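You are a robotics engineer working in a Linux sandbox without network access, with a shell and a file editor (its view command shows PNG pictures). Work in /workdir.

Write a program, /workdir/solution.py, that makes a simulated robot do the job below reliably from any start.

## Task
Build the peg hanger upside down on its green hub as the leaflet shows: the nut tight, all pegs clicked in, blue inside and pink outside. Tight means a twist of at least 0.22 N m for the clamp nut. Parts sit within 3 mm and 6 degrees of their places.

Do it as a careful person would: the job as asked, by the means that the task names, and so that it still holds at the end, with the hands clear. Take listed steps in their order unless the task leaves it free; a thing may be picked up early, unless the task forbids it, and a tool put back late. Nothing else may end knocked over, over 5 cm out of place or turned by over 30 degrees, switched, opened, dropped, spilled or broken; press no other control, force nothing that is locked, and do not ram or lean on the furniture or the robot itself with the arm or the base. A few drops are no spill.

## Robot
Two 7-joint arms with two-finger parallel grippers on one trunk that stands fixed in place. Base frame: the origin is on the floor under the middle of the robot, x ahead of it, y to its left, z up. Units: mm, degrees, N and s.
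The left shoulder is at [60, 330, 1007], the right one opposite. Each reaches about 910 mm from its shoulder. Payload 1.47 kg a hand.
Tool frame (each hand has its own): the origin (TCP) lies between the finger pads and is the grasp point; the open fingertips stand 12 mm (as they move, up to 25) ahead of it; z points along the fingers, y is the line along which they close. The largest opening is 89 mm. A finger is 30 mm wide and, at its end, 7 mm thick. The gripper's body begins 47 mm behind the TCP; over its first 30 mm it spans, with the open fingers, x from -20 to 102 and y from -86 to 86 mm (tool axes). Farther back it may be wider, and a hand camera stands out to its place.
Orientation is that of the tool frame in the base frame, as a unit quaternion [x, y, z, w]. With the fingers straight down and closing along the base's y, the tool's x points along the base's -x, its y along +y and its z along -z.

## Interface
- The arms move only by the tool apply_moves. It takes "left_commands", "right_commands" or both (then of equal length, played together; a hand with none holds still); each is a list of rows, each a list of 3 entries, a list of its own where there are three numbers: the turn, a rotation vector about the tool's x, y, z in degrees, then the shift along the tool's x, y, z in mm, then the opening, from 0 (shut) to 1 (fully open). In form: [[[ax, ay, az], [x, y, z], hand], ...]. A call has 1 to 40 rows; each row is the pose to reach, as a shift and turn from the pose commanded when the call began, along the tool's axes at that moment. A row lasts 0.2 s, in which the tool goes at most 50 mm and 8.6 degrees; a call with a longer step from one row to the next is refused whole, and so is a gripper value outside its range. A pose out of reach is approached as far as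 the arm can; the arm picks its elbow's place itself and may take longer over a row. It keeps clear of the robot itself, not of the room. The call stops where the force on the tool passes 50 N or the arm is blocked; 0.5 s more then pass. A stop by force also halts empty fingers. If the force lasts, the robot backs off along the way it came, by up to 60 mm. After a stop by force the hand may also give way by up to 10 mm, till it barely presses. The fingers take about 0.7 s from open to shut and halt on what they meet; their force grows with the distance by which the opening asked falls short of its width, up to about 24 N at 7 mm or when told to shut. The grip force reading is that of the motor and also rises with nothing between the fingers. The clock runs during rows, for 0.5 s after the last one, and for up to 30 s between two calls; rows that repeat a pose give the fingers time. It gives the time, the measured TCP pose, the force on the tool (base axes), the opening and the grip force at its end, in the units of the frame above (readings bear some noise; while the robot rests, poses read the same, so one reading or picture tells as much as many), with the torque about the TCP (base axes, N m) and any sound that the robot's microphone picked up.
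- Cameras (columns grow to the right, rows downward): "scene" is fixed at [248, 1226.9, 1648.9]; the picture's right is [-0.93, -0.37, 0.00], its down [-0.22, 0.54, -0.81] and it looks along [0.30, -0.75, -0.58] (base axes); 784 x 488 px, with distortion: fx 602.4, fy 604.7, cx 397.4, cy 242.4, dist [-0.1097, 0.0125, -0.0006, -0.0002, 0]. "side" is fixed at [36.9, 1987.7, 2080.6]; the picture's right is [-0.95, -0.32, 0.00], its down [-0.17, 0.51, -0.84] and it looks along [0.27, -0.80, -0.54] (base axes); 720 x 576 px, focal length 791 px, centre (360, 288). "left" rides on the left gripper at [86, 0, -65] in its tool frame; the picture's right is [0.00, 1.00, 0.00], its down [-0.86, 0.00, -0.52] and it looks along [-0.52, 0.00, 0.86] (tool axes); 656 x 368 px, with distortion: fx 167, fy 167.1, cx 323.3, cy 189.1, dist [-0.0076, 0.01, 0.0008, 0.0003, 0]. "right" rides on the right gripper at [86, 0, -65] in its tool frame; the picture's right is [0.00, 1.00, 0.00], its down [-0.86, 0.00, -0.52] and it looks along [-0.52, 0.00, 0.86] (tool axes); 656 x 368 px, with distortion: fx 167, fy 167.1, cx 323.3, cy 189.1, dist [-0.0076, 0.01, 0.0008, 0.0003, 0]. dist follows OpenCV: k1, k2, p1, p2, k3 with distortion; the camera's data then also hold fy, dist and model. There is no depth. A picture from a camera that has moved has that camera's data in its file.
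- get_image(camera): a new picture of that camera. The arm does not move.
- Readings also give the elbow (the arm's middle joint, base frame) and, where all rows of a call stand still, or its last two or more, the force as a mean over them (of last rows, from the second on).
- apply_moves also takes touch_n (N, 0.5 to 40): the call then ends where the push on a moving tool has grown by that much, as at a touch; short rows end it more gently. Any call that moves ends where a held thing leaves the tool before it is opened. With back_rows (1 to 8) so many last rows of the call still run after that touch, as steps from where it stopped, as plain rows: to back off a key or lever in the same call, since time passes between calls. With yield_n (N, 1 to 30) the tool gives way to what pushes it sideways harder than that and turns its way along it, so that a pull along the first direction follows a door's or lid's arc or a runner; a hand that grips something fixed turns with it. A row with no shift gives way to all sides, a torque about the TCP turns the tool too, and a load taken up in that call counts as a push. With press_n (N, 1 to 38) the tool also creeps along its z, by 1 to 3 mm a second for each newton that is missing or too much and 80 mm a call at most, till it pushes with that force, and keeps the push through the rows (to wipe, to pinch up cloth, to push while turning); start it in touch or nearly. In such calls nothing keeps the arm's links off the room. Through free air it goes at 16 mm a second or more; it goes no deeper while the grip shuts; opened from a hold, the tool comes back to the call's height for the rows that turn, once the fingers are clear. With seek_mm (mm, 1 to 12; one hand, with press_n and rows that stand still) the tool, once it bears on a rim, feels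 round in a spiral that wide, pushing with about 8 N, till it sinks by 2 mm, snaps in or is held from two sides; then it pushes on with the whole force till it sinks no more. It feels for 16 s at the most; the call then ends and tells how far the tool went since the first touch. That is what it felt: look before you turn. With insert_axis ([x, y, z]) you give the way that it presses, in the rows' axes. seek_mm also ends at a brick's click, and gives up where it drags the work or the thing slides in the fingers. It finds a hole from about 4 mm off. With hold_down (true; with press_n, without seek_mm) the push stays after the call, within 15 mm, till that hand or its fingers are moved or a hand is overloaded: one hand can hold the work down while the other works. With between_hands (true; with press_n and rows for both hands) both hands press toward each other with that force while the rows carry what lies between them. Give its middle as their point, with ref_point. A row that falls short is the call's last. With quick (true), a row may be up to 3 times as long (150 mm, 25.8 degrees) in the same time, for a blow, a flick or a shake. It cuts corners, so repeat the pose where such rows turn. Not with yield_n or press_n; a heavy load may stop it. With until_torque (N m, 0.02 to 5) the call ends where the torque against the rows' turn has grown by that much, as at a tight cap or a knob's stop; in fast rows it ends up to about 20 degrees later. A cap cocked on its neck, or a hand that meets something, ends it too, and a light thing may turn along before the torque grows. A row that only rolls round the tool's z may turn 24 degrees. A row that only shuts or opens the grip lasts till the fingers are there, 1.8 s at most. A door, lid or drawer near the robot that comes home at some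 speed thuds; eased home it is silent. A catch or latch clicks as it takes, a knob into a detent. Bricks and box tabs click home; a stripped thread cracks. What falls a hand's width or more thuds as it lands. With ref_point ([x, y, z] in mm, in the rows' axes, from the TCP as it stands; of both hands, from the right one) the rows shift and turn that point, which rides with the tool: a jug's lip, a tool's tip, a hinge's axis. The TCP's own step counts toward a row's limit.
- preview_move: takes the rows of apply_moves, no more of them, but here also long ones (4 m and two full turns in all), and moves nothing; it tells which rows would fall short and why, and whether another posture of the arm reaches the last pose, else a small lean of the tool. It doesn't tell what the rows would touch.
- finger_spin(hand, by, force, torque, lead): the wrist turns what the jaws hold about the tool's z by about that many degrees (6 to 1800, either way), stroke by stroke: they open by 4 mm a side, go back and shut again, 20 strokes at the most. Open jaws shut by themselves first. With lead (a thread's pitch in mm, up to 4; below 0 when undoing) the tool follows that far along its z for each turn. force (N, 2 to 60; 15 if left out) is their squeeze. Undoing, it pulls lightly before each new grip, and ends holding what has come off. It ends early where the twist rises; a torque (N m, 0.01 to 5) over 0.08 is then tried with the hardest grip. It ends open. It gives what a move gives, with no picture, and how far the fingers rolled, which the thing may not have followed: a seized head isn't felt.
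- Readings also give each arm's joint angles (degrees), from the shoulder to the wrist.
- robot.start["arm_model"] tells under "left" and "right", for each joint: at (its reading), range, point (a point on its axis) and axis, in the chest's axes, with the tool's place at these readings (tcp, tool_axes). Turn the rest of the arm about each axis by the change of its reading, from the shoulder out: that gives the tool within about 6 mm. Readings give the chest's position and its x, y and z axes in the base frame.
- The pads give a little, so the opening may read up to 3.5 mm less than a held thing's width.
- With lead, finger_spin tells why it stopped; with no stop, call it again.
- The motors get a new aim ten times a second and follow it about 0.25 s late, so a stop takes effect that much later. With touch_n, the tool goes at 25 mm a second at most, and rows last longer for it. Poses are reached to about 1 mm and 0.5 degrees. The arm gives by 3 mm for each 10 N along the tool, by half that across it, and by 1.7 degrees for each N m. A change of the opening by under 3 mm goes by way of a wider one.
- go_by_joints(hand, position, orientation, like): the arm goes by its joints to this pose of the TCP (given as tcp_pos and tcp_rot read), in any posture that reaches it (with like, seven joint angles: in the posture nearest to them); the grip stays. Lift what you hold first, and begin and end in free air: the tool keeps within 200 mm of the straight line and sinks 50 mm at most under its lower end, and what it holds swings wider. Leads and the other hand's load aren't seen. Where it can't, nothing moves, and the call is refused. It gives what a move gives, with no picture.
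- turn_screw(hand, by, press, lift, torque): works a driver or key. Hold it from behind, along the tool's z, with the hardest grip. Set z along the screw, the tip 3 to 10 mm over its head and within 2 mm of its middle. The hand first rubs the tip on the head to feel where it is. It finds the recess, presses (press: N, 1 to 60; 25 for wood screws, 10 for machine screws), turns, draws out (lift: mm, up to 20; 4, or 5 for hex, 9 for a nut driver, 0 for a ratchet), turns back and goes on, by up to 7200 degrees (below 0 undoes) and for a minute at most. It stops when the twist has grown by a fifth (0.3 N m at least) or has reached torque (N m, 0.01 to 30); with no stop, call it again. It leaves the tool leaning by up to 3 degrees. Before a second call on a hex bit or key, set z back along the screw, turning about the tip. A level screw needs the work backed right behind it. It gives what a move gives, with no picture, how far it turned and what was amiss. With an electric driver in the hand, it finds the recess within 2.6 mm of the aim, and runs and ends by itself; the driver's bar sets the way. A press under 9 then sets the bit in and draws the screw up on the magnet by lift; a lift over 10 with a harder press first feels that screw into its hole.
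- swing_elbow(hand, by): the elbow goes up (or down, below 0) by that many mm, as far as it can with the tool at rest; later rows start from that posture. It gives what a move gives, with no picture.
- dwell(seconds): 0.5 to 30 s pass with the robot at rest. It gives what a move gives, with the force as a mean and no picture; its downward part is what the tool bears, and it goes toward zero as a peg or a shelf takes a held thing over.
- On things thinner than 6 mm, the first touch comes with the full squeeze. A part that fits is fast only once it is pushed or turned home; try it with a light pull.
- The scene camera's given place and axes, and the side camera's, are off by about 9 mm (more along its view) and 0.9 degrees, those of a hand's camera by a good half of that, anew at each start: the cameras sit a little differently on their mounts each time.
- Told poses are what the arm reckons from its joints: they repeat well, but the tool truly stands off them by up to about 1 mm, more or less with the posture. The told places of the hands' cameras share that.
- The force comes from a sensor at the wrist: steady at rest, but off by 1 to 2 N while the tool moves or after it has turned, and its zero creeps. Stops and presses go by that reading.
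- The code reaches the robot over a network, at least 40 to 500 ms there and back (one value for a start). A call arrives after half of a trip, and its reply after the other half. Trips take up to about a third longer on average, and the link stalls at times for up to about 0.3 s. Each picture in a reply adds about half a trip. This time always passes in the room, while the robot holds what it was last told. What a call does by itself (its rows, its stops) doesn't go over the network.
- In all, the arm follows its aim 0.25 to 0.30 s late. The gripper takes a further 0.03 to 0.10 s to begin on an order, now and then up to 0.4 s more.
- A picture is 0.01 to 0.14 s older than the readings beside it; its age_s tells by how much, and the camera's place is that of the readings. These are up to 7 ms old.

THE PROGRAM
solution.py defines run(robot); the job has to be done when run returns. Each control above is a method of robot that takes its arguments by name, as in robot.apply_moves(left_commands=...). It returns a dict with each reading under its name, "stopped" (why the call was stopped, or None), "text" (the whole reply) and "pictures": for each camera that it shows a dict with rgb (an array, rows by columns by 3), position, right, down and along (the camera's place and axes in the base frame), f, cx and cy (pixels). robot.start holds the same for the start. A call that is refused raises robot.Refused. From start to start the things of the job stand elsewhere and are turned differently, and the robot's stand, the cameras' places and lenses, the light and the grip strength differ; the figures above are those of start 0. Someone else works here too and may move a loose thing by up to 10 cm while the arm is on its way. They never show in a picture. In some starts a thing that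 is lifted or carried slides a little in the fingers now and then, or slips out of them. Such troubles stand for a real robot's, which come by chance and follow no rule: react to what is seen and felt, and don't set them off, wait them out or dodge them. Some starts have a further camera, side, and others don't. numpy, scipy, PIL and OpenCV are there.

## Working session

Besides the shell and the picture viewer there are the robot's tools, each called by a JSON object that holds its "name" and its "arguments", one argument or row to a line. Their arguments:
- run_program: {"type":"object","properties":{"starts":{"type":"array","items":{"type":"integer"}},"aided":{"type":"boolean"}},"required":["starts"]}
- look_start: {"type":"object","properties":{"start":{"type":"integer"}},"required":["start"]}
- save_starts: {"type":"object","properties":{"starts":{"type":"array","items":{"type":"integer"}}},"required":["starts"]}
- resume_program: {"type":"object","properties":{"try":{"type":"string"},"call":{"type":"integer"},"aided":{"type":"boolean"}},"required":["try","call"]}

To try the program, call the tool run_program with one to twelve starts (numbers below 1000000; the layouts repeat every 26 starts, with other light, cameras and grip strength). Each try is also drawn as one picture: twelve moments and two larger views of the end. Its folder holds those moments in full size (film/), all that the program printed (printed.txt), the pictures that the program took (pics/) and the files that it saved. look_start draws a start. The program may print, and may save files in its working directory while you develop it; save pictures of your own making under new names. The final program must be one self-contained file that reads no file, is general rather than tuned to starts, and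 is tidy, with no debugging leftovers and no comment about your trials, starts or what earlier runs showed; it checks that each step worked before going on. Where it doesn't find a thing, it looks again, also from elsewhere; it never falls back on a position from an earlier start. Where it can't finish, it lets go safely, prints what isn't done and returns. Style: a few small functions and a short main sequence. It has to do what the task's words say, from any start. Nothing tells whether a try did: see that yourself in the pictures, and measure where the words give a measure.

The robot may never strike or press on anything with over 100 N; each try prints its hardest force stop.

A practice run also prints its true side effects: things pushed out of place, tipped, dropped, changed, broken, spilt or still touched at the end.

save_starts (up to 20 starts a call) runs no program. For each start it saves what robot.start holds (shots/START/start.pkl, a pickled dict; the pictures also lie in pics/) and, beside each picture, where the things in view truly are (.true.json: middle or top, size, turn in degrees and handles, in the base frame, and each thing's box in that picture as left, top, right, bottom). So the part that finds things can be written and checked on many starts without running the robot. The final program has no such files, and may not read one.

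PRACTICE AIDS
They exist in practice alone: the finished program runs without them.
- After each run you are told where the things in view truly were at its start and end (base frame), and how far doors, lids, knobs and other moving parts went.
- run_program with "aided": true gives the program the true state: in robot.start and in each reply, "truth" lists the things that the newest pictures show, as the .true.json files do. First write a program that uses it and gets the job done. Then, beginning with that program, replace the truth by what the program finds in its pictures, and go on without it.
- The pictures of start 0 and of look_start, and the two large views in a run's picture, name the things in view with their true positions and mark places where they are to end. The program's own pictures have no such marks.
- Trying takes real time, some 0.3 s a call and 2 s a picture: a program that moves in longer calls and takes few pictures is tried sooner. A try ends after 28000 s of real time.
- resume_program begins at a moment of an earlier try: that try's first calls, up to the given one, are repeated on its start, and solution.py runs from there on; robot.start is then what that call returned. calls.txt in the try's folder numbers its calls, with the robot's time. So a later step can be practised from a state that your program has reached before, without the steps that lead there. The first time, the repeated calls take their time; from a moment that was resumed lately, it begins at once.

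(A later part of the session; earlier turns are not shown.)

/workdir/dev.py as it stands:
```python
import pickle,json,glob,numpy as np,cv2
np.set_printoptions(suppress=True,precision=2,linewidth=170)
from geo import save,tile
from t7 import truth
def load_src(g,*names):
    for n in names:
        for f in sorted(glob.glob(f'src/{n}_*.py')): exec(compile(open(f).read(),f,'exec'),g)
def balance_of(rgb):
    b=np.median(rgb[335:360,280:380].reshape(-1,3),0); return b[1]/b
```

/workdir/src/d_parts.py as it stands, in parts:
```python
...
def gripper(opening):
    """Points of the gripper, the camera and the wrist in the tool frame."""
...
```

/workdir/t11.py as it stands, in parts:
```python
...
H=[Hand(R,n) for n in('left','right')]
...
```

View /workdir/tmp/a.png

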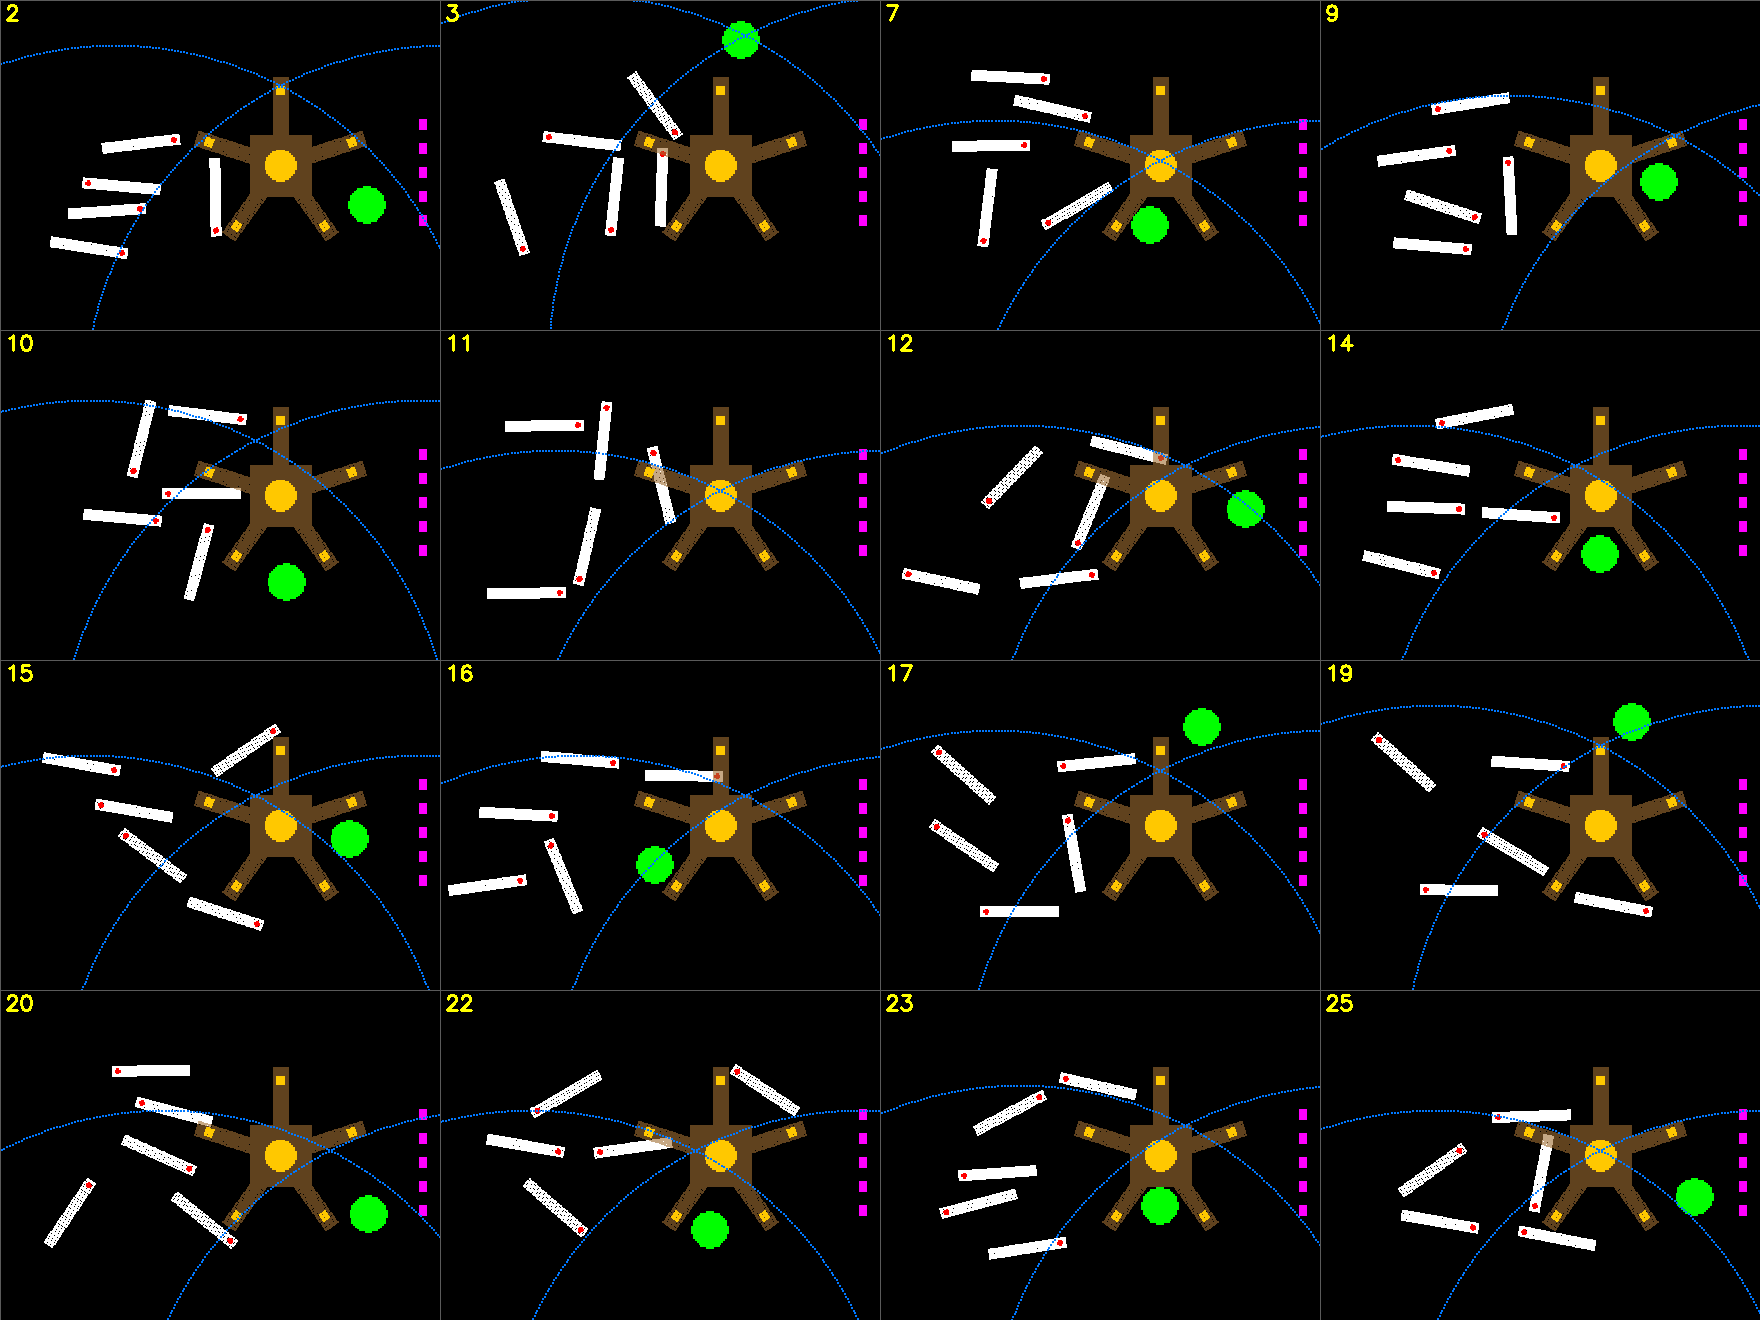

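```bash
cd /workdir && ls runs/005_start0 runs/010_start0 tmp; grep -n "def view\|def cam\|lean" -A3 lib0.py tmp/*.py | head -60; python - <<'E'
from t11 import *
print(H[0].limits, H[0].points, len(gripper(30)), len(JIG))
E
cat tmp/m2.py | head -80
```

```text
runs/005_start0:
calls.txt
film
film.png
left_log.pkl
pics
printed.txt
right_log.pkl
solution.py

runs/010_start0:
calls.txt
film
film.png
log.pkl
out.txt
pics
pics.pkl
printed.txt
solution.py
trace.txt

tmp:
a.png
b.png
b_old.py
cal.pkl
cal0.npy
cal2.pkl
g.png
m0.png
m1.png
m1.py
m2.py
m3.py
m4.py
m5.py
model0.py
spy.py
[[-175.  175.]
 [-116.  118.]
 [-175.  175.]
 [  -3.  181.]
 [-175.  175.]
 [ -95.  178.]
 [-175.  175.]] [[  60.2  329.9 1007.1]
 [  60.2  329.9 1007.1]
 [ -13.5  389.2 1284.4]
 [  32.6  370.1 1300.7]
 [ 351.9  225.1 1283.1]
 [ 351.9  225.1 1283.1]
 [ 420.4  192.4 1186. ]] 5008 23181

import pickle
LOG = []
OUT = open('out.txt', 'w')
def snap(h, tag):
    r = h.robot.get_image(camera=h.name)
    LOG.append(dict(tag=tag, hand=h.name, pic=r['pictures'][h.name], tool=h.pose.copy(), w=h.width, truth=r.get('truth')))
KNOWN = ('t:', 'left_', 'right_', 'chest', 'left joints', 'right joints')
def say(h, tag, ref=None):
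    r = h.reply
    print(tag, 't', r['t'], 'p', np.round(place(h.pose) if ref is None else place(h.pose) - place(ref), 1), 'F', r[h.name + '_ft_force'], 'T', r[h.name + '_ft_torque'], 'w', h.width, [l[:230] for l in r['text'].split('\n') if not l.startswith(KNOWN)], file=OUT, flush=True)
def run(robot):
    try: main(robot)
    finally: pickle.dump(LOG, open('log.pkl', 'wb'))
def main(robot):
    L, R = Hand(robot, 'left'), Hand(robot, 'right')
    th = robot.start['truth']
    hub = flat(642.3, 99.8, 793.5)
    R.swing(shift(400, -400, 1050) @ pointing(0)); L.swing(shift(400, 400, 1050) @ pointing(0))
    arms = [flat(*t['centre'][:2], 720, t['yaw']) @ shift(-66.5) for t in th if t['name'] == 'hanger arm']
    arms.sort(key=lambda a: a[1, 3] < 200)
    h = L
    for i, arm in enumerate(arms):
        goal = hub @ turn(Z, 72 * (0, 1, 4, 3, 2)[i]) @ shift(27.5)
        best = None
        for s in ((45, 55) if i < 4 else (112,)):
          for flip in (180, 0)[::1 if i < 4 else -1]:
            for tilt in (0, 15, -15, 30, -30, 40, -40):
                g = shift(s, 0, 2.5 + 16 * abs(np.sin(np.radians(tilt)))) @ pointing(flip, tilt) @ shift(z=-24)
                q, ok = h.solve([arm @ g, shift(z=130) @ arm @ g, goal @ g, shift(z=60) @ goal @ g])
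                if ok.all() and best is None: best = g
        g = best
        if i == 4: g = shift(124, 0, 2.5) @ pointing(0, 0) @ shift(z=-24)
        h.swing(shift(z=150) @ arm @ g)
        h.move(shift(z=70) @ arm @ g, opening=36); h.settle(shift(z=30) @ arm @ g)
        h.move(arm @ g, step=10, touch_n=6); say(h, 'down', arm @ g)
        h.move(opening=0)
        if i == 4:
            h.move(shift(z=10) @ arm @ g, shift(z=10) @ arm @ shift(110) @ g, shift(z=150) @ arm @ shift(110) @ g)
        else: h.move(shift(z=150) @ arm @ g)
        h.swing(shift(z=80) @ goal @ g)
        h.move(shift(z=16) @ goal @ g); h.settle(shift(z=16) @ goal @ g); snap(h, f'over{i}'); say(h, 'over', goal @ g)
        h.move(shift(z=-1) @ goal @ g, step=2, touch_n=2); say(h, 'touch', goal @ g)
        if h.pose[2, 3] - (goal @ g)[2, 3] > 3:
            h.move(rest=2, press_n=3, seek_mm=3, insert_axis=(h.pose[:3, :3].T @ -Z).tolist()); say(h, 'seek', goal @ g)
            h.move(goal @ g, step=1)
        h.move(opening=40); 
        h.move(shift(z=40) @ h.pose); snap(h, f'left{i}')
        h.move(shift(z=60) @ h.pose)
    t = [t for t in th if t['name'] == 'clamp nut'][0]
    nut = flat(*t['centre'][:2], 720, t['yaw'] - 45)
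    g = shift(z=30) @ pointing(0)
    h.swing(shift(z=150) @ nut @ g); h.move(shift(z=40) @ nut @ g, opening=50); h.settle(shift(z=40) @ nut @ g); snap(h, 'nutpre')
    h.move(nut @ g, step=10, touch_n=6); say(h, 'down', nut @ g)
    h.move(opening=0); say(h, 'shut', nut @ g); snap(h, 'nutshut')
    h.move(shift(z=150) @ nut @ g); snap(h, 'nutheld')
    goal = hub @ shift(z=12) @ turn(Z, -20) @ g
    h.swing(shift(z=60) @ goal); h.move(shift(z=17) @ goal); h.settle(shift(z=17) @ goal); snap(h, 'nutover')
    h.move(goal, step=2, touch_n=3); say(h, 'touch', goal); snap(h, 'nuttouch')
    h.move(rest=2, press_n=6, seek_mm=3); say(h, 'seek', goal); snap(h, 'nutseek')
    for k in range(6):
        h.read(robot.finger_spin(hand=h.name, by=360, force=20, torque=0.3, lead=2)); say(h, 'spin', goal); snap(h, f'spin{k}')
        if 'twist' in h.reply['text'] or 'tight' in h.reply['text']: break
    h.opening = 50
    h.move(shift(z=40) @ h.pose); snap(h, 'nutleft'); h.move(shift(z=100) @ h.pose); snap(h, 'nutleft2')
    h.swing(shift(400, 400, 1050) @ pointing(0)); h = R
    pegs = sorted([t['centre'] for t in th if t['name'] == 'swivel peg'])
    for i, (c, a, r) in enumerate(zip(pegs, (216, 288, 216), (73, 73, 131))):
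        peg = flat(c[0], c[1], 727); g = shift(z=(85, 70, 60)[i]) @ pointing(0)
        goal = hub @ turn(Z, a) @ shift(27.5 + r, 0, 5) @ turn(Z, 180 * (a < 270)) @ g
        h.swing(shift(z=110) @ peg @ g); h.move(shift(z=50) @ peg @ g, opening=36); h.settle(shift(z=45) @ peg @ g); snap(h, f'pegpre{i}')
        h.move(peg @ g, step=10, touch_n=6); h.move(opening=0); say(h, 'shut', peg @ g)
        h.move(shift(z=175) @ peg @ g); snap(h, f'pegheld{i}')
        h.swing(shift(z=105) @ goal); h.move(shift(z=14) @ goal); h.settle(shift(z=14) @ goal); snap(h, f'pegover{i}')
        h.move(goal, step=1.5, touch_n=2); say(h, 'touch', goal); snap(h, f'pegtouch{i}')
        h.move(rest=2, press_n=(10, 18, 25)[i], seek_mm=4); say(h, 'seek', goal); snap(h, f'pegseek{i}')
        h.move(shift(z=3) @ h.pose, step=1, touch_n=5); say(h, 'pull', goal)
        h.move(shift(z=-2) @ h.pose, step=1, touch_n=5); say(h, 'back', goal)
        h.move(opening=36); h.move(shift(z=60) @ h.pose); snap(h, f'pegleft{i}'); h.move(shift(z=40) @ h.pose)
```

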